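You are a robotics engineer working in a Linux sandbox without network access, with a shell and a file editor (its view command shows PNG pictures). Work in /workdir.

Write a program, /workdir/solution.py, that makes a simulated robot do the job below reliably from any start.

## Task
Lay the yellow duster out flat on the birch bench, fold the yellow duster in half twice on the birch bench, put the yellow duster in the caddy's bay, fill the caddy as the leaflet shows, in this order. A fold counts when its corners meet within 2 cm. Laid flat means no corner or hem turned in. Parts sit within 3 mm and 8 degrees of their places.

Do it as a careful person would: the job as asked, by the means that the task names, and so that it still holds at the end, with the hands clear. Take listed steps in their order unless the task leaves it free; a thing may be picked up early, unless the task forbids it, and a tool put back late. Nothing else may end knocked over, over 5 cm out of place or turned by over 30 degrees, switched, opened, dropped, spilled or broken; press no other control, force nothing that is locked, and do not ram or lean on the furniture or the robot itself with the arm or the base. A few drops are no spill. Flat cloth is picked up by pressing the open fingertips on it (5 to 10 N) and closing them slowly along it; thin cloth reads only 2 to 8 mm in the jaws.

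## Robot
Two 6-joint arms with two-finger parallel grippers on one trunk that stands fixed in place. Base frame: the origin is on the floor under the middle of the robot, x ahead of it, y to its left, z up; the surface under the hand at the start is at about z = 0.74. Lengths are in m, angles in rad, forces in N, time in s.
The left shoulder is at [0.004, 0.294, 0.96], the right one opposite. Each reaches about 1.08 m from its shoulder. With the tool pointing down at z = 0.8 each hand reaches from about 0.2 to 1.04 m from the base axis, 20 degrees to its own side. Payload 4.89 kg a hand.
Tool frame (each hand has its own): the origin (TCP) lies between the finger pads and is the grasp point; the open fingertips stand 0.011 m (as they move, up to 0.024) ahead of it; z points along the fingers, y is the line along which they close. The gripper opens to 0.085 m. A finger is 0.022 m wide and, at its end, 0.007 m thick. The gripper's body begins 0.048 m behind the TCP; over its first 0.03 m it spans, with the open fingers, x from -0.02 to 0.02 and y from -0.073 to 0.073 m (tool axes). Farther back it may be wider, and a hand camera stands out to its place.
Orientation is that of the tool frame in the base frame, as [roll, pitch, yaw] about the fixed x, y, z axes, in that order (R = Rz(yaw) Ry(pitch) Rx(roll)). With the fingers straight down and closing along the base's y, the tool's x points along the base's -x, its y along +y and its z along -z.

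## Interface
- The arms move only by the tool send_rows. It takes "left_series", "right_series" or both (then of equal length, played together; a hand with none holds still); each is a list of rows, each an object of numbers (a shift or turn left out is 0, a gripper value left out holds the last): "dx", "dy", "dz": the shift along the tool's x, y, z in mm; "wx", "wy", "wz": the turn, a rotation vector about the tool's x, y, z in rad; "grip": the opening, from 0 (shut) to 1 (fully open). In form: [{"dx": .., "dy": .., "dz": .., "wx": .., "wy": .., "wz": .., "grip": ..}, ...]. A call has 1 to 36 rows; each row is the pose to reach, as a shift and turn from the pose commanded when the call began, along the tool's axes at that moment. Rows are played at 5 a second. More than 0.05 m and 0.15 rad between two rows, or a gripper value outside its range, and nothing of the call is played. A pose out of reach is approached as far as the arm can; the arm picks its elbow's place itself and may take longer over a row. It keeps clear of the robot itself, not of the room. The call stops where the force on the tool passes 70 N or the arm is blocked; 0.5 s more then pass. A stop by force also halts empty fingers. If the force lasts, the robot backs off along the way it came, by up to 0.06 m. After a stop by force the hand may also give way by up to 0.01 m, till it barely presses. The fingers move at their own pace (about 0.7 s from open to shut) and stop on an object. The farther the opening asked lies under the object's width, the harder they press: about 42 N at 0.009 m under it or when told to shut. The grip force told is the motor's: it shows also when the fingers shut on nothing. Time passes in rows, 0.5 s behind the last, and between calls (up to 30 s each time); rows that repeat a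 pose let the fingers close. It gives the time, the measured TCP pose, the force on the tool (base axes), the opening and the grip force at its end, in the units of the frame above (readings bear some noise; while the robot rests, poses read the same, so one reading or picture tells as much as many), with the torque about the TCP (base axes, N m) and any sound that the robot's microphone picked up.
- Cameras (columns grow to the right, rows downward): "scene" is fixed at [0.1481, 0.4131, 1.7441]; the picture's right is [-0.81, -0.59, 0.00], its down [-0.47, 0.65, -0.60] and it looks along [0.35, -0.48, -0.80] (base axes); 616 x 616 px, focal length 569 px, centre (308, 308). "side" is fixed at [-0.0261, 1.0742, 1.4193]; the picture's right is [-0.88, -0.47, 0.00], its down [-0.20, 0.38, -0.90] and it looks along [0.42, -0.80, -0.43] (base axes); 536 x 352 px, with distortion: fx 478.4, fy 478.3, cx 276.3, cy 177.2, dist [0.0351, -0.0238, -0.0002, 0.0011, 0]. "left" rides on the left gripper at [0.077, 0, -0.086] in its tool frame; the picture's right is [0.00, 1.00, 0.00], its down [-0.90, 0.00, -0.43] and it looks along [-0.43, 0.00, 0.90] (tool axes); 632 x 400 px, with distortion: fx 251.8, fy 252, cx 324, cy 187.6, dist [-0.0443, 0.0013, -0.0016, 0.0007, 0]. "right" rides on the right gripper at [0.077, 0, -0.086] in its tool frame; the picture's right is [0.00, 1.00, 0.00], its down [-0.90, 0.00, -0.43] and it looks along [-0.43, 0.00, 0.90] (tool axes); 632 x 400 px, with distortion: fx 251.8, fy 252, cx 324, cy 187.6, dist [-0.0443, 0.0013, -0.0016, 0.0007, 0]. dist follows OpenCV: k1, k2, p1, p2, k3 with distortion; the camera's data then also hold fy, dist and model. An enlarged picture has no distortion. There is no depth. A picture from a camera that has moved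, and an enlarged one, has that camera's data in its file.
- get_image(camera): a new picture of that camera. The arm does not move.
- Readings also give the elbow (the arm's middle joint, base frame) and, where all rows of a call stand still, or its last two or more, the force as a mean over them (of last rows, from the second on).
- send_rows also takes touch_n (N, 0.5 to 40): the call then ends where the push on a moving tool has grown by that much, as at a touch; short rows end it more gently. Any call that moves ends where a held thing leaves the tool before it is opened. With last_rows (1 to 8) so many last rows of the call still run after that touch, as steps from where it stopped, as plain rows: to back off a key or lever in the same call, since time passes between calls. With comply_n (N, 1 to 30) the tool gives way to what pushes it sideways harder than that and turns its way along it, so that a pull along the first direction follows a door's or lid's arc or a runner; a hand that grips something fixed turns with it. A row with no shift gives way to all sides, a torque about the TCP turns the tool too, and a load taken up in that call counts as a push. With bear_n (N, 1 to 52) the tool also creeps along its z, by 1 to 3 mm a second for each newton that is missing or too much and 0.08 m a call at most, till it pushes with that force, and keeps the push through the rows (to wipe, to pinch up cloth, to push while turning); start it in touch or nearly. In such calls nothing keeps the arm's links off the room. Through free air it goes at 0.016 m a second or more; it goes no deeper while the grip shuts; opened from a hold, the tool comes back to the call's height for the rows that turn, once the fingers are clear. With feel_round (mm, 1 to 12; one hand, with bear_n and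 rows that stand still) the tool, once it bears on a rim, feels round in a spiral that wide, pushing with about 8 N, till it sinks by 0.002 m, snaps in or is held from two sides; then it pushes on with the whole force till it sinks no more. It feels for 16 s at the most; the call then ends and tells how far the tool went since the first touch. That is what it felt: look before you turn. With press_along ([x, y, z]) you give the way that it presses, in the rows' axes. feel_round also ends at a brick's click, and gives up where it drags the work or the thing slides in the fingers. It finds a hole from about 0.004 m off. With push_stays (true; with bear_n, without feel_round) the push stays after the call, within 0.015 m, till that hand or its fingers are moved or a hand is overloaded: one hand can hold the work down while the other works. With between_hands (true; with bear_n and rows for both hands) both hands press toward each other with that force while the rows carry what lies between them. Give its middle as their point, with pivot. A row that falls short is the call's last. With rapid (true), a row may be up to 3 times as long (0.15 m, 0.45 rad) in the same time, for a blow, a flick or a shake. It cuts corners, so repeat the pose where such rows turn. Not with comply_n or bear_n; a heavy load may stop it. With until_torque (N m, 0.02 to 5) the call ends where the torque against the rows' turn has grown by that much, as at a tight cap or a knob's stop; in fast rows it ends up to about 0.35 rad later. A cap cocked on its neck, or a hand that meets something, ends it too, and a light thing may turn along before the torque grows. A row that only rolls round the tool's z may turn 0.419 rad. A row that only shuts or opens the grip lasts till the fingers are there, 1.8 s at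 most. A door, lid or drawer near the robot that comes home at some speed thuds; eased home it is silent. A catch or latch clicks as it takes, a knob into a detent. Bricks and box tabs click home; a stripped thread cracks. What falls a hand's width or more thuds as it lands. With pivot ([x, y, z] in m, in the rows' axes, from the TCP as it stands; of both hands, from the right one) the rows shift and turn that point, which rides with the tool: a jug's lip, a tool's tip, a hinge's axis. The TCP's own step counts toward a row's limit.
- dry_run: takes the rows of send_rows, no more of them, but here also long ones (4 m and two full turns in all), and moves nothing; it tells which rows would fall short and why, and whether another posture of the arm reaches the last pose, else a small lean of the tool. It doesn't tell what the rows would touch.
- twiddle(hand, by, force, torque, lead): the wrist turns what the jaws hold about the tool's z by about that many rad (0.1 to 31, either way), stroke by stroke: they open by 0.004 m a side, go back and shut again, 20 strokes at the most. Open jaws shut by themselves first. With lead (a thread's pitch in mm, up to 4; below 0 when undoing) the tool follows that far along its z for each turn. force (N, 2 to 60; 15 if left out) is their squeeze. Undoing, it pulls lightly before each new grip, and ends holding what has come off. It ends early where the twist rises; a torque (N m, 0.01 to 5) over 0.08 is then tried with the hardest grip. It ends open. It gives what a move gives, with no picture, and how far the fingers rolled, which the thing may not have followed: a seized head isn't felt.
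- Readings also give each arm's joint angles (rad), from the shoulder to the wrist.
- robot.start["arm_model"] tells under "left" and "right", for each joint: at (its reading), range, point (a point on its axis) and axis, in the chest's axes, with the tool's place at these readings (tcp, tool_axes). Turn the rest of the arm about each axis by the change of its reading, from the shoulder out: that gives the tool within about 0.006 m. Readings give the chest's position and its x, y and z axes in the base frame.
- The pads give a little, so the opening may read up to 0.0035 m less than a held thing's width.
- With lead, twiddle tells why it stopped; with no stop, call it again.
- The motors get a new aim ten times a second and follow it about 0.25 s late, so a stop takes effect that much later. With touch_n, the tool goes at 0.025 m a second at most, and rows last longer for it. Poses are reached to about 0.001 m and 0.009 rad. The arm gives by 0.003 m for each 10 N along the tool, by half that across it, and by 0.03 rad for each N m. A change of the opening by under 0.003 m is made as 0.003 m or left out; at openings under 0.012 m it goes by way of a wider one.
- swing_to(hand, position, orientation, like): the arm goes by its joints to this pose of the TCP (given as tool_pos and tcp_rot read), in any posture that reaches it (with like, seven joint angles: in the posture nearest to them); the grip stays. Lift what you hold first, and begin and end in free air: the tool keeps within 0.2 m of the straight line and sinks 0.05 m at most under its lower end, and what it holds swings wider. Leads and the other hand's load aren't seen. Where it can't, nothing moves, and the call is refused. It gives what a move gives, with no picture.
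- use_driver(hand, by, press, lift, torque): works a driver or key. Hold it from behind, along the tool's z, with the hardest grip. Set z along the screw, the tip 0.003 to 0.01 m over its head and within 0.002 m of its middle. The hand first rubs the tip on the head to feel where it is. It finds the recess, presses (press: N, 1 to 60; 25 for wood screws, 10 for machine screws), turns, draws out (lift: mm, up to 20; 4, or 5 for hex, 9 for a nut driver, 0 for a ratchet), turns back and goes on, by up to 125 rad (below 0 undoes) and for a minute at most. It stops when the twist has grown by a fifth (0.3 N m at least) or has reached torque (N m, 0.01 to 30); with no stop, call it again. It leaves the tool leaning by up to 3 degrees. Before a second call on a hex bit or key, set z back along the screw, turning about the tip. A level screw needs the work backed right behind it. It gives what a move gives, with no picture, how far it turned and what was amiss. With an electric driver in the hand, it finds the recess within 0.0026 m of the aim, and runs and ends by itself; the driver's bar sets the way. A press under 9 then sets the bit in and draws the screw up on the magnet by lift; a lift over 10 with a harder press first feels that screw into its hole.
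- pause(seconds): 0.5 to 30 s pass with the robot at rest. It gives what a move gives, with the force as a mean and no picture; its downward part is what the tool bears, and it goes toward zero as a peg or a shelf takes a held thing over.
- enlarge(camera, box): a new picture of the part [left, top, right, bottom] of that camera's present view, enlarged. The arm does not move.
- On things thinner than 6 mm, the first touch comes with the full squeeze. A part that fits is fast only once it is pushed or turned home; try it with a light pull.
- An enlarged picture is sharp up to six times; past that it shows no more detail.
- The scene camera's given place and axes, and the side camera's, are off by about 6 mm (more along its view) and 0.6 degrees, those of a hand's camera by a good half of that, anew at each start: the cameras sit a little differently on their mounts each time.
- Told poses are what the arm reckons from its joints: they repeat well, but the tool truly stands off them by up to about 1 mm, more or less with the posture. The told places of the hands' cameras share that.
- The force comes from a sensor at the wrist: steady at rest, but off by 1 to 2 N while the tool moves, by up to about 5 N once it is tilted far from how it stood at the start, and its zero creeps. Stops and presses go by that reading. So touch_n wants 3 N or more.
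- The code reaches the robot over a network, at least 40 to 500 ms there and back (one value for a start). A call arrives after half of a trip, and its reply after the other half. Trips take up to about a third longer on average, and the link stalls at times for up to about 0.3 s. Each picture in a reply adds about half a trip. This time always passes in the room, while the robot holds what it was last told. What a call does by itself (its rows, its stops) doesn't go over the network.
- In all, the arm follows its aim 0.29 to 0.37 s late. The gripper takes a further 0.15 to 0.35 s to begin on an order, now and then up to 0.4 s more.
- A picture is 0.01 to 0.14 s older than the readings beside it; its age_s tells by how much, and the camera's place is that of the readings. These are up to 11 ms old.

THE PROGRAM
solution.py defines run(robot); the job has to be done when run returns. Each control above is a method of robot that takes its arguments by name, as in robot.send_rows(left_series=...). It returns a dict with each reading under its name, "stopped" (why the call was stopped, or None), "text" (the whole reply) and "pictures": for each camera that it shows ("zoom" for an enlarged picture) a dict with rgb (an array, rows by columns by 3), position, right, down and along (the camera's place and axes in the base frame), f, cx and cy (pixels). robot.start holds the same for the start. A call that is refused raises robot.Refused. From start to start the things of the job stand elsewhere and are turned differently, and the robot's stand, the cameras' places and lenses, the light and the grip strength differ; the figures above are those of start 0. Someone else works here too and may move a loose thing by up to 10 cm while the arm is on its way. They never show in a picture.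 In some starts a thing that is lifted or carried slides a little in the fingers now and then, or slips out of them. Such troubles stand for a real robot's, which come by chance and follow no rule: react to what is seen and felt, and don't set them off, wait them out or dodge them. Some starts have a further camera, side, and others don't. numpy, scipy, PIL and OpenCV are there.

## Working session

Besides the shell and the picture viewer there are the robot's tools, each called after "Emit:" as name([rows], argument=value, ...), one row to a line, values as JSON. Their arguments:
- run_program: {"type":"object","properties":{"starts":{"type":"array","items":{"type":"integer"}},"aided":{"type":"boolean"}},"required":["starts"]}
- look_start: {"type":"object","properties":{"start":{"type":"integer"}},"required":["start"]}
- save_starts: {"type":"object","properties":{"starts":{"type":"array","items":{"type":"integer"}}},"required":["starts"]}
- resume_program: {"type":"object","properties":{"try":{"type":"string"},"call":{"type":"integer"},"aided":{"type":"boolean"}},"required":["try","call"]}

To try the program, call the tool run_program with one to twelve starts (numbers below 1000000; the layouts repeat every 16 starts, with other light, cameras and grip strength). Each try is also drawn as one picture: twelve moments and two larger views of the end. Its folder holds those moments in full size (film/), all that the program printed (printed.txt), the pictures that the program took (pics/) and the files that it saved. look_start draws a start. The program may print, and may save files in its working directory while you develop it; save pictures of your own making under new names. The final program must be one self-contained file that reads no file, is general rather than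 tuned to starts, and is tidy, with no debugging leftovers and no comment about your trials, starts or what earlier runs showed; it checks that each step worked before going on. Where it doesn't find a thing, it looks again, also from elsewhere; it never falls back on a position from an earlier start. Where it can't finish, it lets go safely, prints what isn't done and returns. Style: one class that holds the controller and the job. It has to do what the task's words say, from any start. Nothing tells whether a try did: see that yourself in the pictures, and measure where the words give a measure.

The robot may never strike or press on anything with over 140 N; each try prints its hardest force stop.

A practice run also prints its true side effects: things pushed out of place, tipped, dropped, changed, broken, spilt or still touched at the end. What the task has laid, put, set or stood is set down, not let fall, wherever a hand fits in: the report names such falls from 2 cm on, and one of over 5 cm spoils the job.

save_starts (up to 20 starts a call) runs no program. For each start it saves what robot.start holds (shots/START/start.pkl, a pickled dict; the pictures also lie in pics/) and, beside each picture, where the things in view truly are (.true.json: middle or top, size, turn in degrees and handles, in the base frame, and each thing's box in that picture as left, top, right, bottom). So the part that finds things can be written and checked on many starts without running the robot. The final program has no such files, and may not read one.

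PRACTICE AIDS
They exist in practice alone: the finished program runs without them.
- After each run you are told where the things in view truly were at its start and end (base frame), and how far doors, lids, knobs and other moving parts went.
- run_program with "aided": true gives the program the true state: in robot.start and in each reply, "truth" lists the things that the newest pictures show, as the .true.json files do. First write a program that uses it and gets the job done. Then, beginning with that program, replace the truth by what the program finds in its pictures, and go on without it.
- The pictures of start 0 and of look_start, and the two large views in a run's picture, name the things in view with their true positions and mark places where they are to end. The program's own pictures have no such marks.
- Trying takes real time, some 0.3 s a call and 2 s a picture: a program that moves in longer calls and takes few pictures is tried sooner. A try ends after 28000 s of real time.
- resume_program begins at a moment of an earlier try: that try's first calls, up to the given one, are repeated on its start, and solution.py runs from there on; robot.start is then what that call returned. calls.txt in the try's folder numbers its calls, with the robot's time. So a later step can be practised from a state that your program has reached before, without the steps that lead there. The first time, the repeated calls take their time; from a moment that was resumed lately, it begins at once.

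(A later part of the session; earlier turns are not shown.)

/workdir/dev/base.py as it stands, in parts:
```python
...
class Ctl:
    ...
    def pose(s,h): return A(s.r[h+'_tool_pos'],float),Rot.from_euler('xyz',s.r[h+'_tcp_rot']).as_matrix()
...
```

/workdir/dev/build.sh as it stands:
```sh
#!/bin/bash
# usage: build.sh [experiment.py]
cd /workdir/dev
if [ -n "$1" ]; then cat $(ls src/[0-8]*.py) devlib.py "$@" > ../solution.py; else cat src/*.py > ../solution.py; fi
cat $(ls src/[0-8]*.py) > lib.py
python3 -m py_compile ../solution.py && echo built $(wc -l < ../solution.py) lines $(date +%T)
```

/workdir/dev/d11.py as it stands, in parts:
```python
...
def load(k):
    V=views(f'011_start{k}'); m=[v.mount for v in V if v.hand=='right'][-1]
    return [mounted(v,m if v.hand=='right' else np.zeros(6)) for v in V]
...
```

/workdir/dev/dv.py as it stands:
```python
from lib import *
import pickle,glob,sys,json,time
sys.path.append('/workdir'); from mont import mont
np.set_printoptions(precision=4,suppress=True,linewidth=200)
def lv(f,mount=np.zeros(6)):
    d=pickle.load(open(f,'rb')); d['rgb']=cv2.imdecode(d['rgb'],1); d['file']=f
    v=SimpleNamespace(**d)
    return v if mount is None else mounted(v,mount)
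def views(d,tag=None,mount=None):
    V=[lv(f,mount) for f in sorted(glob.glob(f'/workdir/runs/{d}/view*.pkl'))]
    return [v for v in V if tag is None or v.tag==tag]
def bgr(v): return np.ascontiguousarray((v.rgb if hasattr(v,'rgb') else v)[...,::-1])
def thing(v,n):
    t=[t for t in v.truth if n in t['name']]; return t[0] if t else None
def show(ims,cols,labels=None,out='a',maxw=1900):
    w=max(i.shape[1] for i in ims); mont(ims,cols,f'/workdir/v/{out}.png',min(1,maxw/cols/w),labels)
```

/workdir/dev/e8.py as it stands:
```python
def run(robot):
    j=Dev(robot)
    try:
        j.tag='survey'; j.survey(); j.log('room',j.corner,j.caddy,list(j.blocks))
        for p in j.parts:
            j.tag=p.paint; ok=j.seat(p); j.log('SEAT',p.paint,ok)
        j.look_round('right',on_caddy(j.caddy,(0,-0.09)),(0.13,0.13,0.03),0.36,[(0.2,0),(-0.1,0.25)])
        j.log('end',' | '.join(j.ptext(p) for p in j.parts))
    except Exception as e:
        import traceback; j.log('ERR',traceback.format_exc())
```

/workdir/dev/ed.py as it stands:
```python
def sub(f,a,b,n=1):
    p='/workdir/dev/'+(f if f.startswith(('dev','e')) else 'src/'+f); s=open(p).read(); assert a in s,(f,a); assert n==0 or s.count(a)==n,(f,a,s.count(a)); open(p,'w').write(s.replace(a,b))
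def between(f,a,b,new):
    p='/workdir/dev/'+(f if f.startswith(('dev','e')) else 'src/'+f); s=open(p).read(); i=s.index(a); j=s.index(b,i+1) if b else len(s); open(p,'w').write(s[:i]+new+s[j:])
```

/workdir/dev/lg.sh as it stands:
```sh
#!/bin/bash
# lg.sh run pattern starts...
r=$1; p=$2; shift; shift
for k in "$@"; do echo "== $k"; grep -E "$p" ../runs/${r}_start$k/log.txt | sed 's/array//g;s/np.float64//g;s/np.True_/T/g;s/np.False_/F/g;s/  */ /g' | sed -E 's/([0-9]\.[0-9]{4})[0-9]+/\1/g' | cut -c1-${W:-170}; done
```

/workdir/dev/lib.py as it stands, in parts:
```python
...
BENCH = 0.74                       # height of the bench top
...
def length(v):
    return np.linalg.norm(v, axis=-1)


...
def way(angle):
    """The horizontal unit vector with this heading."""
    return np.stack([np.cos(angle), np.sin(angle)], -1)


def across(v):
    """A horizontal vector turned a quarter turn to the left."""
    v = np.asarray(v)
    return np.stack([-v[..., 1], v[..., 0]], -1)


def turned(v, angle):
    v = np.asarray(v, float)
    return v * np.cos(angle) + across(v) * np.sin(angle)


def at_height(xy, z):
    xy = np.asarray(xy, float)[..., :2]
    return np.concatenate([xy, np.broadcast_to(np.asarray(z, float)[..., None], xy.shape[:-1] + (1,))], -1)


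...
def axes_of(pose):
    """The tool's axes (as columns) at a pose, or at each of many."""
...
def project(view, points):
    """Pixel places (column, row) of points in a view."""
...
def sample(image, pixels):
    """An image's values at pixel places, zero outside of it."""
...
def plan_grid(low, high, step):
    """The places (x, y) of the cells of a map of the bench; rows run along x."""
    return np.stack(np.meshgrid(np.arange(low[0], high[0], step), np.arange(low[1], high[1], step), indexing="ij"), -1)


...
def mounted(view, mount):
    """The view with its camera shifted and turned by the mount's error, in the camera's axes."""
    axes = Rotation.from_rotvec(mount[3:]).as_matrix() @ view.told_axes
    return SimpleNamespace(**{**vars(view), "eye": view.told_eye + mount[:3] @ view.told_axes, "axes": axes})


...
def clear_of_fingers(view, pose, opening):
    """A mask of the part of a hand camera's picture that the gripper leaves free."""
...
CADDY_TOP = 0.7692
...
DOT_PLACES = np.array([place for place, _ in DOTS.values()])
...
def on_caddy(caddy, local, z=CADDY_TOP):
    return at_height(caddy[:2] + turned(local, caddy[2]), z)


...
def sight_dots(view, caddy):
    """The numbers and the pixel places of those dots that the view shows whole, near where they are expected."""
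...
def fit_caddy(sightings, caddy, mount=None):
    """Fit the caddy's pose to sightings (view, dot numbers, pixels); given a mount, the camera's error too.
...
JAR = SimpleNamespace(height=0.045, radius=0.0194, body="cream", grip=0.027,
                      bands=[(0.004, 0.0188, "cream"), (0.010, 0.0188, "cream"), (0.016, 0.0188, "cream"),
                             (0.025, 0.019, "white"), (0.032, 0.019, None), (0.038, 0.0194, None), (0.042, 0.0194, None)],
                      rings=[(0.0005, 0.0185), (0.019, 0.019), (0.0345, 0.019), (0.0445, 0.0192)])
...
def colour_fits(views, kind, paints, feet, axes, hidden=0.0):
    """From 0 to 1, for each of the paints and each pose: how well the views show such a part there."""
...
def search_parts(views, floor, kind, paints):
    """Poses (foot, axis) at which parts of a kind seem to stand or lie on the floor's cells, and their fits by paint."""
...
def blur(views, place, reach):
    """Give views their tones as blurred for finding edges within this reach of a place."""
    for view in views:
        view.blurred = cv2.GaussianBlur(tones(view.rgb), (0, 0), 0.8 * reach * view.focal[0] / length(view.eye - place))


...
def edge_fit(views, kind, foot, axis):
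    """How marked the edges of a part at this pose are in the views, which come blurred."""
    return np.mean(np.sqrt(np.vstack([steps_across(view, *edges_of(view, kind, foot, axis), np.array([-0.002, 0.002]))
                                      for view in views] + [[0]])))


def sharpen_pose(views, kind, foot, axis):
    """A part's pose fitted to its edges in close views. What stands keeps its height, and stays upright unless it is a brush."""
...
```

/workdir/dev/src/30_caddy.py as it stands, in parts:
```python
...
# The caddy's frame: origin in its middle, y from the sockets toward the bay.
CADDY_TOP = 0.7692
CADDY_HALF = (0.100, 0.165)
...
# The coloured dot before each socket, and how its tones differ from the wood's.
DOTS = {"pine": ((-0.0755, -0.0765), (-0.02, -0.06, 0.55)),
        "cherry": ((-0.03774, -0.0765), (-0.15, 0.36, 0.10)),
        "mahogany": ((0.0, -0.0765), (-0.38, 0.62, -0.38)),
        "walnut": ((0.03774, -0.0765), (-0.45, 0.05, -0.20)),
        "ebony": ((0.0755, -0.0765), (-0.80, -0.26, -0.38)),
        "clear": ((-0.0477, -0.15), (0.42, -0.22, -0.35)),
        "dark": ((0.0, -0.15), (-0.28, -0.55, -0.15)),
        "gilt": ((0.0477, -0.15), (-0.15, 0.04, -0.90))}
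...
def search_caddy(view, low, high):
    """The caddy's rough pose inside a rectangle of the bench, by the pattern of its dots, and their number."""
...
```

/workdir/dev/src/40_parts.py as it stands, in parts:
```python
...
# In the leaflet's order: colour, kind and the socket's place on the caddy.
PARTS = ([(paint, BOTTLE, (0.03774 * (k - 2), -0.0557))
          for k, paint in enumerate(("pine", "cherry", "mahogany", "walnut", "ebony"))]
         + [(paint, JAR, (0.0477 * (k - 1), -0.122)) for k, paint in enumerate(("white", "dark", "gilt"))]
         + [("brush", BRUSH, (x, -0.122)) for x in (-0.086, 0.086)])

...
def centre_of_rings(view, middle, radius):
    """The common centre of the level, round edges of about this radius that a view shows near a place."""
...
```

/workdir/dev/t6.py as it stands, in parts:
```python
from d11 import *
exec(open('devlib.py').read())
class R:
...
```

```bash
cd /workdir/dev && W=150 ./lg.sh 013 'TROUBLE|SEAT.*False|turn up|inspect False|felt' 16 17 19 23 | awk '{k=$0; sub(/^\[[0-9 ]+\]/,"",k); k=substr(k,1,28); if(!(k in s) || /^==/ || s[k]<2) print; s[k]++; if(/^==/) delete s}'
```

```text
== 16
[49 97] turn up False [ 0.4308 -0.398 0.7661 -1.5386 -0. 0. ] [ 0.3745 -0.465 0.7661 0.5236 0. 0. ]
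[61 126] turn up True [ 0.3895 -0.4565 0.7662 0.5253 -0.7354 -0.4263] [ 0.4049 -0.4357 0.7822 -1.0472 0.3604 -0.6242]
[105 217] turn up False [ 0.3129 -0.3053 0.7683 -0.0197 -0.2999 0.0059] [ 0.4001 -0.4675 0.7683 -2.618 0.2598 0.15 ]
[117 248] turn up True [ 0.418 -0.4565 0.7662 0.5224 -0.7366 -0.4241] [ 0.4349 -0.4657 0.7822 -1.0472 0.3604 -0.6242]
[131 280] TROUBLE there is no room for the hand at a part or its socket
[144 301] TROUBLE there is no room for the hand at a part or its socket
[210 410] SEAT walnut False
[225 453] felt [0.0848 0.4485 0.4686] right [ 0.5001 -0.0364 0.8006 -0.7176 -0.0039 -0.0014] err [0. 0. 0.] F [-3.4 -2.9 8.8] w 0.0234
[302 618] felt [ 0.7114 1.1477 -3.4978] right [ 0.4635 -0.0929 0.826 -0.7136 -0.0005 -0.0083] err [0. 0. 0.] F [-0.3 -2. 7.5] w 0.0119
== 17
[33 70] turn up True [ 0.3882 -0.2021 0.7662 3.2146 0.8477 0.062 ] [ 0.4642 0.13 0.7762 3.1416 -0.7208 0. ]
[39 87] TROUBLE the hand missed a part
[50 113] turn up True [ 0.388 -0.2022 0.7662 3.2171 0.8476 0.0641] [ 0.4642 0.13 0.7762 3.1416 -0.7208 0. ]
[56 129] TROUBLE the hand missed a part
[67 154] turn up True [ 0.388 -0.2023 0.7662 3.2164 0.8476 0.0636] [ 0.4642 0.13 0.7762 3.1416 -0.7208 0. ]
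[135 324] turn up True [ 0.3881 -0.2022 0.7662 3.2152 0.8477 0.0625] [ 0.4642 0.13 0.7762 3.1416 -0.7208 0. ]
[152 367] turn up True [ 0.3881 -0.2024 0.7662 3.2127 0.8478 0.0604] [ 0.4642 0.13 0.7762 3.1416 -0.7208 0. ]
[176 427] SEAT pine False
[212 507] turn up False [ 0.7386 -0.1779 0.7721 0.0179 -0. -0. ] [ 0.823 -0.3875 0.7721 1.0472 0. 0. ]
[224 536] turn up True [ 0.8312 -0.3728 0.7662 1.0537 -0.4202 -0.7389] [ 0.8258 -0.38 0.7822 0. 0.7208 0. ]
[243 581] TROUBLE the arm didn't get to its goal: stopped in row 9 (right hand): the held thing left the tool; the commanded pose is now the measured 
[266 622] turn up False [ 0.871 -0.4349 0.7683 -1.0416 0.1515 -0.259 ] [ 0.84 -0.329 0.7683 1.5708 0. 0.3 ]
[278 654] turn up True [ 0.8381 -0.3083 0.7662 1.5743 0.003 -0.85 ] [ 0.8277 -0.2971 0.7822 0.5236 0.6242 0.3604]
[322 754] turn up False [ 0.4757 -0.4213 0.7702 -1.6415 0. 0. ] [ 0.4708 -0.428 0.7702 0.5236 0. 0. ]
[326 768] TROUBLE there is no clear way for the arm
[341 799] turn up False [ 0.4755 -0.4213 0.7702 -1.6405 0. 0. ] [ 0.4708 -0.428 0.7702 0.5236 0. 0. ]
[345 813] TROUBLE there is no clear way for the arm
[360 843] turn up False [ 0.4755 -0.4216 0.7702 -1.6466 0. 0. ] [ 0.4708 -0.428 0.7702 0.5236 0. 0. ]
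[379 888] turn up False [ 0.4753 -0.4224 0.7702 -1.65 0. 0. ] [ 0.4708 -0.428 0.7702 0.5236 0. 0. ]
[398 933] turn up False [ 0.4752 -0.4224 0.7702 -1.6364 0. 0. ] [ 0.4708 -0.428 0.7702 0.5236 0. 0. ]
[417 979] turn up False [ 0.4759 -0.423 0.7702 -1.634 0. 0. ] [ 0.4708 -0.428 0.7702 0.5236 0. 0. ]
[436 1023] turn up False [ 0.4767 -0.4229 0.7702 -1.6313 0. 0. ] [ 0.4708 -0.428 0.7702 0.5236 0. 0. ]
[455 1067] turn up False [ 0.4769 -0.4225 0.7702 -1.6319 0. 0. ] [ 0.4708 -0.428 0.7702 0.5236 0. 0. ]
[474 1112] turn up False [ 0.4772 -0.4224 0.7702 -1.6267 0. 0. ] [ 0.4708 -0.428 0.7702 0.5236 0. 0. ]
[483 1137] SEAT white False
[498 1184] felt [ 0.8594 0.6998 -0.0946] right [ 0.4748 -0.0277 0.7967 0.9966 -0.0025 -0.0067] err [0. 0. 0.] F [-7. -2.6 9.8] w 0.0389
== 19
[49 104] turn up False [ 0.586 -0.4056 0.7661 -1.5768 0. 0. ] [ 0.5965 0.145 0.7661 -0.5236 0. -0. ]
[61 133] turn up True [ 0.6109 0.1372 0.7662 -0.5423 -0.7281 0.4387] [ 0.6217 0.1351 0.7822 -0.5236 0.6242 -0.3604]
[105 228] turn up False [ 0.5251 -0.4089 0.7661 -1.7073 0. 0. ] [ 0.5365 0.145 0.7661 -0.5236 0. -0. ]
[117 258] turn up True [ 0.5522 0.1371 0.7662 -0.5307 -0.7331 0.4302] [ 0.5617 0.1351 0.7822 -0.5236 0.6242 -0.3604]
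[140 326] felt [ 0.3133 1.0486 -0.2314] right [ 0.5206 -0.0663 0.7999 1.5326 -0.0014 0.0051] err [0. 0. 0.] F [-3.9 4.2 8.2] w 0.024
[146 340] turn up False [ 0.4144 -0.2773 0.7661 -0.0124 0. -0. ] [ 0.5365 0.145 0.7661 2.618 -0. 0. ]
[158 373] turn up True [ 0.5513 0.1371 0.7662 -0.5265 -0.7349 0.4272] [ 0.5617 0.1351 0.7822 -0.5236 0.6242 -0.3604]
[181 440] felt [-0.0008 0.9802 -0.9314] right [ 0.5188 -0.1045 0.7992 1.5306 0.0001 -0.007 ] err [0. 0. 0.] F [-1.6 -2.8 7.3] w 0.024
[187 452] turn up False [ 0.4057 -0.4057 0.7702 1.064 0. 0. ] [ 0.4748 -0.43 0.7702 -2.618 -0. -0. ]
[199 488] turn up True [ 0.4829 -0.4255 0.7665 0.5133 -0.7405 -0.4174] [ 0.4778 -0.4384 0.7721 -0.5236 0.6242 -0.3604]
[213 520] TROUBLE there is no room for the hand at a part or its socket
[224 539] inspect False whit 0.76 e0.7,0.9,0.5 t0/0 [ 0.4857 -0.4421 0.74 ]
[234 556] turn up False [ 0.491 -0.4407 0.7697 0.5747 -0.2518 -0.1631] [ 0.562 0.1476 0.7697 2.618 0.2598 -0.15 ]
[246 588] inspect False whit 0.71 e2.6,-1.6,0.5 t0/0 [0.5696 0.1434 0.74 ]
[262 616] inspect False whit 0.69 e2.1,-1.1,0.5 t0/0 [0.5691 0.1439 0.74 ]
[278 645] turn up True [ 0.5713 0.1403 0.7665 -0.6227 -0.6904 0.4958] [ 0.5678 0.1316 0.7721 -0.5236 0.6242 -0.3604]
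[283 659] TROUBLE the hand missed a part
[316 721] turn up False [ 0.7495 -0.4023 0.7702 2.4273 -0. 0. ] [ 0.784 -0.388 0.7702 -1.5708 -0. -0. ]
[320 736] TROUBLE there is no clear way for the arm
[335 766] turn up False [ 0.7498 -0.4011 0.7702 2.4317 -0. 0. ] [ 0.784 -0.388 0.7702 -1.5708 -0. -0. ]
[339 780] TROUBLE there is no clear way for the arm
[354 811] turn up False [ 0.7498 -0.401 0.7702 2.4451 -0. 0. ] [ 0.784 -0.388 0.7702 -1.5708 -0. -0. ]
[373 857] turn up False [ 0.7499 -0.3996 0.7702 2.456 -0. 0. ] [ 0.784 -0.388 0.7702 -1.5708 -0. -0. ]
[392 902] turn up False [ 0.7507 -0.3992 0.7702 2.4524 -0. 0. ] [ 0.784 -0.388 0.7702 -1.5708 -0. -0. ]
[411 947] turn up False [ 0.7515 -0.3982 0.7702 2.452 -0. 0. ] [ 0.784 -0.388 0.7702 -1.5708 -0. -0. ]
[423 982] turn up True [ 0.7847 -0.3802 0.7665 1.575 0.0036 -0.85 ] [ 0.7769 -0.382 0.7721 0. 0.7208 0. ]
== 23
[44 96] felt [ 0.0732 1.4653 -0.5314] right [ 0.5962 -0.0872 0.7996 1.5046 -0.0037 -0.0018] err [0. 0. 0.] F [-0.1 -0.4 1.6] w 0.024
[50 108] turn up True [ 0.5544 -0.1398 0.772 1.5945 0.0085 -0.3567] [ 0.734 -0.184 0.7751 1.5708 0. 0.7208]
[73 179] felt [ 0.0956 0.1637 -0.3314] right [ 0.5989 -0.0503 0.7998 1.5236 -0.0003 0.002 ] err [0. 0. 0.] F [-0.2 0.3 7.6] w 0.0236
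[90 214] felt [0.2895 1.0887 0.8686] right [ 0.602 -0.012 0.801 1.4926 -0.0037 -0.0017] err [0. 0. 0.] F [ 0.9 -0.7 1.2] w 0.024
[96 226] turn up False [ 0.6827 -0.4084 0.7661 1.5448 0. 0. ] [ 0.777 -0.3935 0.7661 -2.0944 -0. -0. ]
[100 239] TROUBLE there is no clear way for the arm
[115 269] turn up False [ 0.6777 -0.4079 0.7661 1.5427 0. 0. ] [ 0.777 -0.3935 0.7661 -2.0944 -0. -0. ]
[119 282] TROUBLE there is no clear way for the arm
[134 313] turn up False [ 0.6789 -0.4084 0.7661 1.5469 0. 0. ] [ 0.777 -0.3935 0.7661 -2.0944 -0. -0. ]
[153 356] turn up False [ 0.6731 -0.4082 0.7661 1.5446 0. 0. ] [ 0.777 -0.3935 0.7661 -2.0944 -0. -0. ]
[172 401] turn up False [ 0.6743 -0.4082 0.7661 1.5428 0. 0. ] [ 0.777 -0.3935 0.7661 -2.0944 -0. -0. ]
[191 445] turn up False [ 0.6752 -0.4083 0.7661 1.5452 0. 0. ] [ 0.777 -0.3935 0.7661 -2.0944 -0. -0. ]
[210 488] turn up False [ 0.6759 -0.4084 0.7661 1.5361 0. 0. ] [ 0.777 -0.3935 0.7661 -2.0944 -0. -0. ]
[229 532] turn up False [ 0.677 -0.4083 0.7661 1.5389 0. 0. ] [ 0.777 -0.3935 0.7661 -2.0944 -0. -0. ]
[248 575] turn up False [ 0.6781 -0.4082 0.7661 1.5387 0. 0. ] [ 0.777 -0.3935 0.7661 -2.0944 -0. -0. ]
[257 599] SEAT walnut False
[272 632] felt [0.2477 1.4352 0.8686] right [ 0.6079 0.064 0.801 1.4976 -0.0048 -0.0027] err [0. 0. 0.] F [-0.4 -0.6 1.6] w 0.0236
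[305 716] felt [-0.3127 0.6906 6.3054] right [ 0.6687 -0.0179 0.8031 1.5166 0.0036 -0.0002] err [0. 0. 0.] F [-2.1 -1.4 7.4] w 0.0384
[311 727] turn up True [ 0.337 -0.2006 0.7652 3.0779 0.998 -0.0637] [ 0.4398 0.154 0.7731 3.1416 -0.5708 0. ]
[322 747] turn up True [ 0.3369 -0.2006 0.7652 3.0746 0.9978 -0.067 ] [ 0.4398 0.154 0.7731 3.1416 -0.5708 0. ]
[333 766] turn up True [ 0.3368 -0.2004 0.7652 3.0727 0.9976 -0.0688] [ 0.4398 0.154 0.7731 3.1416 -0.5708 0. ]
[344 785] turn up True [ 0.3368 -0.2006 0.7652 3.0747 0.9978 -0.0669] [ 0.4398 0.154 0.7731 3.1416 -0.5708 0. ]
[355 805] turn up True [ 0.3369 -0.2006 0.7652 3.0761 0.9979 -0.0655] [ 0.4398 0.154 0.7731 3.1416 -0.5708 0. ]
[400 886] SEAT gilt False
[427 966] felt [ 0.2658 1.0515 -2.6978] right [ 0.6769 0.0679 0.8268 1.4656 0.0078 -0.0079] err [0. 0. 0.] F [ 2.6 -1.5 9.1] w 0.012
```

```bash
cd /workdir/dev && cat > t8.py <<'E'
from dv import *
V=[v for v in views('013_start16') if v.hand=='right'][:60]
R=[axes_of(v.pose).T@v.told_axes.T for v in V]; m=Rotation.from_matrix(R).mean()
d=(Rotation.from_matrix(R)*m.inv()).as_rotvec(); t=np.array([(v.told_eye-v.pose[:3])@axes_of(v.pose) for v in V])
print(d.std(0),t.std(0),t.mean(0),m.as_matrix()); print(d[:6])
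E
python3 t8.py; W=190 ./lg.sh 013 . 17 | sed -n 6,11p;  W=190 ./lg.sh 013 . 23 | grep -A5 '^\[311'|head -6; W=190 ./lg.sh 013 . 19 | grep -A5 '^\[278'|head -7; W=70 ./lg.sh 013 '\] in ' 16 17 19 23 | awk '{printf "%s ", $0; if (NR%3==0) print ""}' | sed -E 's/right \[[^[]*//g; s/(\.[0-9])[0-9]+/\1/g'
```

```text
[0.0007 0.0007 0.0007] [0.0003 0.0002 0.0002] [ 0.077   0.0007 -0.0859] [[-0.0004 -0.9027 -0.4303]
 [ 1.     -0.0009  0.0009]
 [-0.0012 -0.4303  0.9027]]
[[-0.0006 -0.0008 -0.    ]
 [-0.001  -0.0008  0.0004]
 [ 0.0004 -0.0009 -0.0003]
 [ 0.0029 -0.0019 -0.0002]
 [-0.0001  0.0009  0.0011]
 [-0.      0.0011 -0.0003]]
[33 70] inspect True pine 0.80 e-0.7,0.1,0.0 t90/90 [ 0.4242 -0.1995 0.752 ]
[33 70] turn up True [ 0.3882 -0.2021 0.7662 3.2146 0.8477 0.062 ] [ 0.4642 0.13 0.7762 3.1416 -0.7208 0. ]
[36 82] ! send_rows ["right hand out of reach, approached as far as the arm can: row 2 (row 2: the arm would meet the robot's body; short by 0.007 m and 0.0 rad)"]
[36 82] down right [ 0.3884 -0.2025 0.8029 3.1897 0.8413 0.0575] err [0. 0. 0.] F [0.5 0.5 1.3] w 0.0403
[37 84] gripped right [ 0.3884 -0.2025 0.8029 3.1897 0.8413 0.0575] err [0. 0. 0.] F [0.8 0.3 1. ] w 0.0144
[39 87] TROUBLE the hand missed a part
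[311 727] inspect True gilt 0.87 e0.5,-0.3,0.4 t90/89 [ 0.37 -0.2027 0.7594]
[311 727] turn up True [ 0.337 -0.2006 0.7652 3.0779 0.998 -0.0637] [ 0.4398 0.154 0.7731 3.1416 -0.5708 0. ]
[311 727] TROUBLE there is no clear way for the arm
[318 739] parts 0 [ 0.532 -0.266 -0.0262] waln 0.86 e0.2,0.1,0.3 t94/90 | gilt 0.92 e1.5,1.5,-0.8 t81/89 | brus 0.82 e0.3,-0.9,0.5 t0/0 | brus 0.74 e1.7,-1.5,0.5 t0/0
[322 747] inspect True gilt 0.90 e0.5,-0.3,0.4 t90/89 [ 0.3699 -0.2028 0.7594]
[322 747] turn up True [ 0.3369 -0.2006 0.7652 3.0746 0.9978 -0.067 ] [ 0.4398 0.154 0.7731 3.1416 -0.5708 0. ]
[278 645] inspect True whit 0.71 e-3.6,0.9,-2.6 t90/0 [0.5452 0.1591 0.7594]
[278 645] turn up True [ 0.5713 0.1403 0.7665 -0.6227 -0.6904 0.4958] [ 0.5678 0.1316 0.7721 -0.5236 0.6242 -0.3604]
[280 653] down right [ 0.5708 0.1403 0.7664 -0.6259 -0.6976 0.4927] err [-0.4531 -0.0395 -0.1243] F [-2.2 -0.3 -0.3] w 0.0552
[281 655] gripped right [ 0.5708 0.1403 0.7664 -0.6259 -0.6976 0.4927] err [-0.4531 -0.0395 -0.1243] F [-2.2 -0.3 -0.2] w 0.0292
[283 659] TROUBLE the hand missed a part
[290 671] parts 0 [ 0.576 -0.271 0. ] whit NONE | dark 0.90 e0.1,-0.5,-1.9 t90/89 | gilt 0.75 e-0.4,2.4,0.5 t0/0 | brus 0.86 e1.5,-2.4,0.5 t0/0 | brus 0.79 e1.9,-1.9,0.5 t0/0
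[296 682] parts 1 [ 0.576 -0.271 0. ] whit 0.76 e8.8,-0.1,0.5 t0/0 | dark 0.90 e0.1,-0.5,-1.9 t90/89 | gilt 0.75 e-0.4,2.4,0.5 t0/0 | brus 0.86 e1.5,-2.4,0.5 t0/0 | brus 0.79 e1.9,-1.9,0.5 t
== 16 [43 86] in [ 0.5 -0.2 -0.2] [83 176] in [0.8 0.2 0.6] 
[99 207] in [ 0.9 -0.1 -0.3] [224 435] in [ 0.4 -0.2 20.0] [241 483] in [ 0.6 -0.4 0.1] 
[257 513] in [ 0.4 -0.5 1.7] [273 541] in [ 0.7 0.0 -0.3] [287 572] in [ 0.7 -0.4 -0.6] 
[301 600] in [ 0.9 0.3 19.5] [190 461] in [0.5 0.1 0.2] 
[206 496] in [ 0.4 0.3 -0.2] [300 708] in [-0.1 0.0 0.3] [316 742] in [ 0.1 0.5 -0.3] 
[497 1165] in [ 0.6 0.0 19.5] [514 1218] in [0.1 0.4 0.2] [528 1253] in [0.5 0.0 0.1] 
[542 1287] in [ 0.2 -0.0 -0.0] [43 92] in [0.1 0.4 0.0] 
[83 183] in [-0.0 0.3 -0.1] [99 216] in [-0.1 0.5 0.2] [139 307] in [ 0.2 0.6 20.1] 
[180 420] in [-0.0 0.7 18.7] [310 710] in [0.4 0.5 0.2] [445 1035] in [0.1 0.4 0.6] 
[461 1067] in [-0.2 0.5 0.0] [475 1100] in [ 0.6 -0.0 0.2] [489 1134] in [-0.2 0.3 -0.2] 
== 23 [43 93] in [ 0.2 0.5 20.0] [72 160] in [-0.3 0.5 19.7] 
[89 211] in [ 0.1 0.5 20.7] [271 629] in [-0.1 0.5 20.9] [288 665] in [-0.2 0.4 0.2] 
[304 697] in [ 0.0 0.6 26.3] [412 914] in [-0.2 -0.0 -0.5] [426 947] in [ 1.1 0.2 19.8] 
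```

```bash
cd /workdir/dev && cat > t9.py <<'E'
from dv import *
M=[views(f'011_start{k}')[-1].mount for k in [16,17,18,19,21,23,24,25,27,30]]; print(np.mean(M,0),np.std(M,0))
ALL=[]
for k in (16,17,19,23):
    V=views(f'013_start{k}'); m=V[-1].mount; R=[v for v in V if v.hand=='right']; C=R[2:5]; H=[v for v in R if v.pose[2]<0.85 and length(v.pose[4:])<0.03 and v.opening<0.05][:1]
    c=R[5].state['caddy']; S=[]
    for v in C+H:
        v=mounted(v,m); S.append((v,*sight_dots(v,c)))
    c1=fit_caddy(S[3:],c)[0]; print(k,m,'hover-cal along',(c1-c)[:2]@way(H[0].pose[3])*1000,'across',(c1-c)[:2]@across(way(H[0].pose[3]))*1000,[len(s[1]) for s in S])
    c2,m2,miss=fit_caddy(S,c,m); print('   joint',(c2-c)*1000,(m2-m)*1000,miss*1000)
    ALL.append((S,c,m))
def res(x,pr=False):
    out=[]
    for i,(S,c,m) in enumerate(ALL):
        p=x[3+9*i:12+9*i]
        for v,n,px in S:
            v=mounted(v,p[3:]); d=on_caddy(p[:3],DOT_PLACES[n]*(1+x[1:3]),CADDY_TOP+x[0]); dep=(d-v.eye)@v.axes[2]
            out.append(((project(v,d)-px)*dep[:,None]/v.focal[0]).ravel()/0.0002)
        out.append(p[3:]/np.repeat([.004,.007],3))
    return np.concatenate(out)
x0=np.concatenate([[0,0,0]]+[np.r_[c,m] for S,c,m in ALL]); r=optimize.least_squares(res,x0,x_scale=.001); print(r.x[:3],np.sqrt(np.mean(r.fun**2))*.2, np.sqrt(np.diag(np.linalg.inv(r.jac.T@r.jac)))[:3])
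E
python3 t9.py
```

```text
[ 0.0005 -0.0005  0.0015  0.0021  0.001   0.001 ] [0.0021 0.002  0.0041 0.0029 0.003  0.0011]
16 [ 0.0025  0.0014  0.0043  0.0024 -0.0011  0.0037] hover-cal along -1.3448257531645151 across 0.017070128772229076 [8, 8, 8, 5]
   joint [-0.3043  0.2753  3.551 ] [-0.0069  0.4164 -0.6764 -0.6371 -0.9364  3.1657] 0.21883931320474784
17 [ 0.0027  0.0015 -0.0058  0.006   0.0022  0.0001] hover-cal along 0.2813888810042178 across -0.6751294040101741 [8, 8, 8, 7]
   joint [0.0195 0.205  1.8702] [ 1.0399 -0.3704 -0.706   1.8828  2.9604  2.7034] 0.13999350785643555
19 [ 0.0046  0.0012  0.0075  0.0018  0.0005 -0.0009] hover-cal along 0.13226113620167193 across 0.11809680902233145 [8, 8, 8, 5]
   joint [ 0.0086 -0.2464 -2.7596] [-0.8752 -0.6732 -0.5209  3.0269 -2.7631 -3.0218] 0.1616183204436809
23 [ 0.0011 -0.0014  0.0027 -0.0035 -0.0015 -0.0007] hover-cal along -1.5056582818108992 across 0.7250713456045398 [8, 8, 8, 5]
   joint [-0.0088 -0.0208 -0.4842] [-0.3901  0.1297 -0.9094  0.5768 -1.0727 -0.8605] 0.2740821417695748
[-0.0005  0.0071  0.0074] 0.09600807057713119 [0.0002 0.0006 0.0007]
```

```bash
cd /workdir/dev && python3 - <<'E'
from ed import *
sub('30_caddy.py','CADDY_TOP = 0.7692','CADDY_TOP = 0.769')
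for a,b in (('0.0755, -0.0765','0.076, -0.077'),('0.03774, -0.0765','0.038, -0.077'),('0.0, -0.0765','0.0, -0.077'),('0.0477, -0.15)','0.048, -0.151)'),('0.0, -0.15)','0.0, -0.151)')): sub('30_caddy.py',a,b,0)
sub('40_parts.py','(0.03774 * (k - 2), -0.0557)','(0.038 * (k - 2), -0.056)')
sub('40_parts.py','(0.0477 * (k - 1), -0.122)','(0.048 * (k - 1), -0.123)')
sub('40_parts.py','(x, -0.122)) for x in (-0.086, 0.086)','(x, -0.123)) for x in (-0.0865, 0.0865)')
E
./build.sh e8.py; cat > t10.py <<'E'
from dv import *
g=plan_grid((-.11,-.175),(.11,.175),.0002); acc=0; n=0; E=[]; D=[]; T=[]
for d in ['013_start%d'%k for k in (16,17,19,23)]+['011_start%d'%k for k in [16,17,18,19,21,23,24,25,27,30]]:
    V=views(d); R=[v for v in V if v.hand=='right']; C=R[2:5]; t=thing(C[0],'finishing caddy'); c0=np.array(t['centre'][:2])
    C=[mounted(v,V[-1].mount) for v in C]; c,_=search_caddy(C[0],c0-.2,c0+.2); S=[(v,*sight_dots(v,c)) for v in C]
    c,m,miss=fit_caddy(S,c,V[-1].mount); T.append(turned(c0-c[:2],-c[2]))
    out=''
    if d[:3]=='013':
        H=[mounted(v,m) for v in R if v.pose[2]<0.85 and length(v.pose[4:])<0.03 and v.opening<0.05][0]
        c1=fit_caddy([(H,*sight_dots(H,c))],c)[0]; print(d,m,miss,'hover-cal along',(c1-c)[:2]@way(H.pose[3])*1000,'across',(c1-c)[:2]@across(way(H.pose[3]))*1000)
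    for v,nn,px in S:
        v=mounted(v,m); v.clear=np.full(v.rgb.shape[:2],255,np.uint8); im=sample(v.rgb,project(v,on_caddy(c,g))).astype(float); acc=acc+im; n=n+(im.max(-1,keepdims=True)>0)
        E.append([turned((centre_of_rings(v,on_caddy(c,np.array(p)),kd.radius+.0013)-on_caddy(c,np.array(p)))[:2],-c[2])*1000 for _,kd,p in PARTS])
E=np.array(E); print(np.median(E,0).round(2).T); print(E.std(0).round(2).T); print(np.mean(T,0),np.std(T,0))
im=np.uint8(acc/np.maximum(n,1))[...,::-1].transpose(1,0,2)[::-1].copy(); np.save('/tmp/cad.npy',im)
for _,kd,p in PARTS:
    for q in p+kd.radius*way(np.arange(0,6.28,.25)): cv2.circle(im,(int(round((q[0]+.11)/.0002)),int(round((.175-q[1])/.0002))-1),1,(255,255,0),-1)
cv2.imwrite('/workdir/v/a.png',im[900:])
E
python3 t10.py
```

```text
built 1602 lines 16:00:12
013_start16 [ 0.0026  0.0018  0.0028  0.0026 -0.0009  0.0032] 9.425819271286814e-05 hover-cal along -0.04503874254718375 across -0.6217917779053176
013_start17 [ 0.0025  0.0019 -0.0074  0.0062  0.0013  0.0002] 5.8704555191904344e-05 hover-cal along 0.2831481607299288 across -0.17876301139357026
013_start19 [ 0.0041  0.0016  0.0061  0.0017 -0.0018 -0.0007] 0.00013795776661995138 hover-cal along -0.06305582536389297 across 0.4217548576333564
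013_start23 [ 0.001  -0.0011  0.0012 -0.0034 -0.0019 -0.0007] 5.34202829625805e-05 hover-cal along -0.32823984486491625 across 0.1973509523048295
[[ 0.78  0.64  0.18  0.04 -0.43  0.88  0.26 -0.2   0.18  0.01]
 [-0.12 -0.34 -0.44 -0.35 -0.34  0.21  0.2   0.2   0.31  0.35]]
[[0.28 0.46 0.49 0.4  0.4  0.46 0.57 0.53 0.25 0.25]
 [0.3  0.29 0.42 0.45 0.38 0.48 0.57 0.6  0.33 0.4 ]]
[ 0.0001 -0.0009] [0.0006 0.0005]
```

View /workdir/v/a.png

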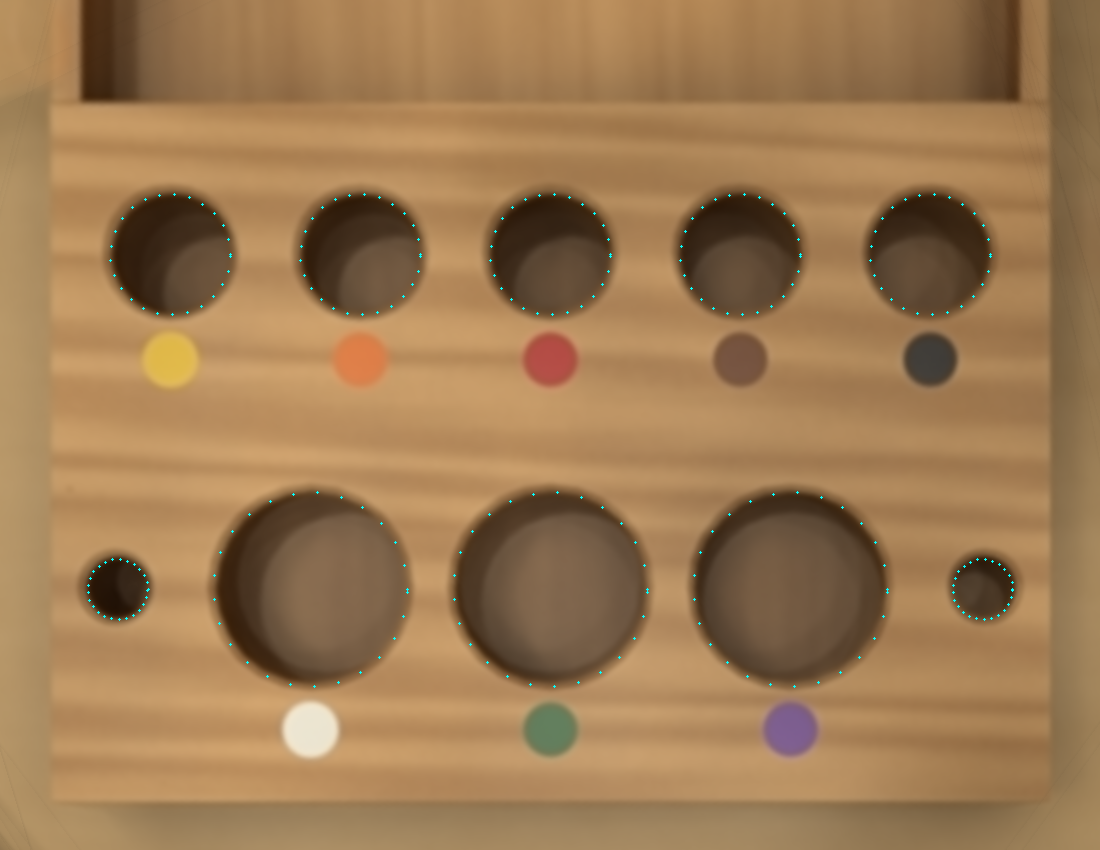

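```bash
cd /workdir/dev && cat > t11.py <<'E'
from dv import *
exec(open('devlib.py').read())
V=[v for v in views('013_start19') if v.tag=='white']; ims=[]; lab=[]
for v in V: v.clear=clear_of_fingers(v,v.pose,v.opening)
def crop(v,p,Z):
    c=project(v,p); return cv2.warpAffine(bgr(v),np.array([[Z,0,150-Z*c[0]],[0,Z,150-Z*c[1]]]),(300,300),flags=cv2.INTER_CUBIC)
G=[]; i=0
while i<len(V):
    d=length(V[i].eye-thing(V[i],'clear wax')['centre']) if thing(V[i],'clear wax') else 1
    n=3 if V[i].eye[2]>1.15 else 2 if V[i].eye[2]>0.99 or V[i].eye[2]>0.985 else 1
    G.append(V[i:i+n]); i+=n
for W in G:
    t=thing(W[-1],'clear wax')
    if len(W)<2 or not t: continue
    c=np.array(t['centre']); F=search_parts(W,at_height(plan_grid(c[:2]-.03,c[:2]+.03,.003).reshape(-1,2),BENCH),JAR,['white']); out=''
    for f,a,fit in F:
        if fit[0]>.4:
            blur(W,c,.002); e0=edge_fit(W,JAR,f,a); f2,a2=sharpen_pose(W,JAR,f,a); blur(W,c,.002); out+=' | %s %.2f e%.2f -> %.2f e%.2f'%('SL'[int(a[2]<.9)],fit[0],e0,colour_fits(W,JAR,['white'],f2[None],a2[None])[0,0],edge_fit(W,JAR,f2,a2))
    print(W[0].call,len(W),t['tilt'],out)
    if len(ims)<12: ims+=[crop(v,c,1.5 if len(W)==2 else 4) for v in W[:2]]; lab+=[str(W[0].call)]*2
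show(ims,6,lab)
E
python3 t11.py
```

```text
185 2 89  | S 0.73 e0.39 -> 0.72 e0.41 | L 0.89 e0.48 -> 0.82 e0.54 | L 0.71 e0.34 -> 0.70 e0.36
197 2 89  | S 0.72 e0.40 -> 0.65 e0.50 | L 0.87 e0.54 -> 0.87 e0.58 | L 0.57 e0.30 -> 0.59 e0.32
209 2 0  | S 0.74 e0.57 -> 0.70 e0.70 | L 0.73 e0.39 -> 0.70 e0.40 | L 0.53 e0.27 -> 0.58 e0.27
216 3 0  | S 0.79 e0.49 -> 0.71 e0.67 | L 0.80 e0.35 -> 0.76 e0.40 | L 0.65 e0.32 -> 0.62 e0.37
222 2 0  | S 0.75 e0.52 -> 0.68 e0.70 | L 0.74 e0.40 -> 0.70 e0.42 | L 0.66 e0.29 -> 0.63 e0.30
226 3 0  | S 0.80 e0.51 -> 0.68 e0.67 | L 0.80 e0.40 -> 0.79 e0.42 | L 0.69 e0.37 -> 0.68 e0.39
232 2 0  | S 0.75 e0.58 -> 0.69 e0.70 | L 0.69 e0.40 -> 0.67 e0.43 | L 0.52 e0.24 -> 0.56 e0.26 | L 0.54 e0.33 -> 0.54 e0.35
244 2 0  | S 0.71 e0.46 -> 0.60 e0.64 | L 0.65 e0.36 -> 0.67 e0.40 | L 0.54 e0.28 -> 0.55 e0.28
248 3 0 
254 3 0  | S 0.69 e0.40 -> 0.62 e0.66 | L 0.71 e0.35 -> 0.64 e0.38
260 2 0  | S 0.70 e0.45 -> 0.62 e0.62 | L 0.64 e0.38 -> 0.60 e0.38 | L 0.60 e0.29 -> 0.61 e0.32
264 3 0 
270 3 0  | S 0.69 e0.45 -> 0.61 e0.66 | L 0.69 e0.35 -> 0.64 e0.37
276 2 0  | S 0.68 e0.45 -> 0.58 e0.65 | L 0.68 e0.39 -> 0.61 e0.42 | L 0.49 e0.26 -> 0.57 e0.28
286 3 0  | S 0.52 e0.29 -> 0.51 e0.31 | L 0.61 e0.28 -> 0.54 e0.33 | L 0.60 e0.36 -> 0.54 e0.42
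292 3 0  | S 0.76 e0.45 -> 0.62 e0.64 | L 0.73 e0.34 -> 0.67 e0.36 | L 0.66 e0.30 -> 0.56 e0.34
298 2 0  | S 0.76 e0.42 -> 0.69 e0.54 | L 0.70 e0.38 -> 0.65 e0.39 | L 0.67 e0.30 -> 0.69 e0.33
```

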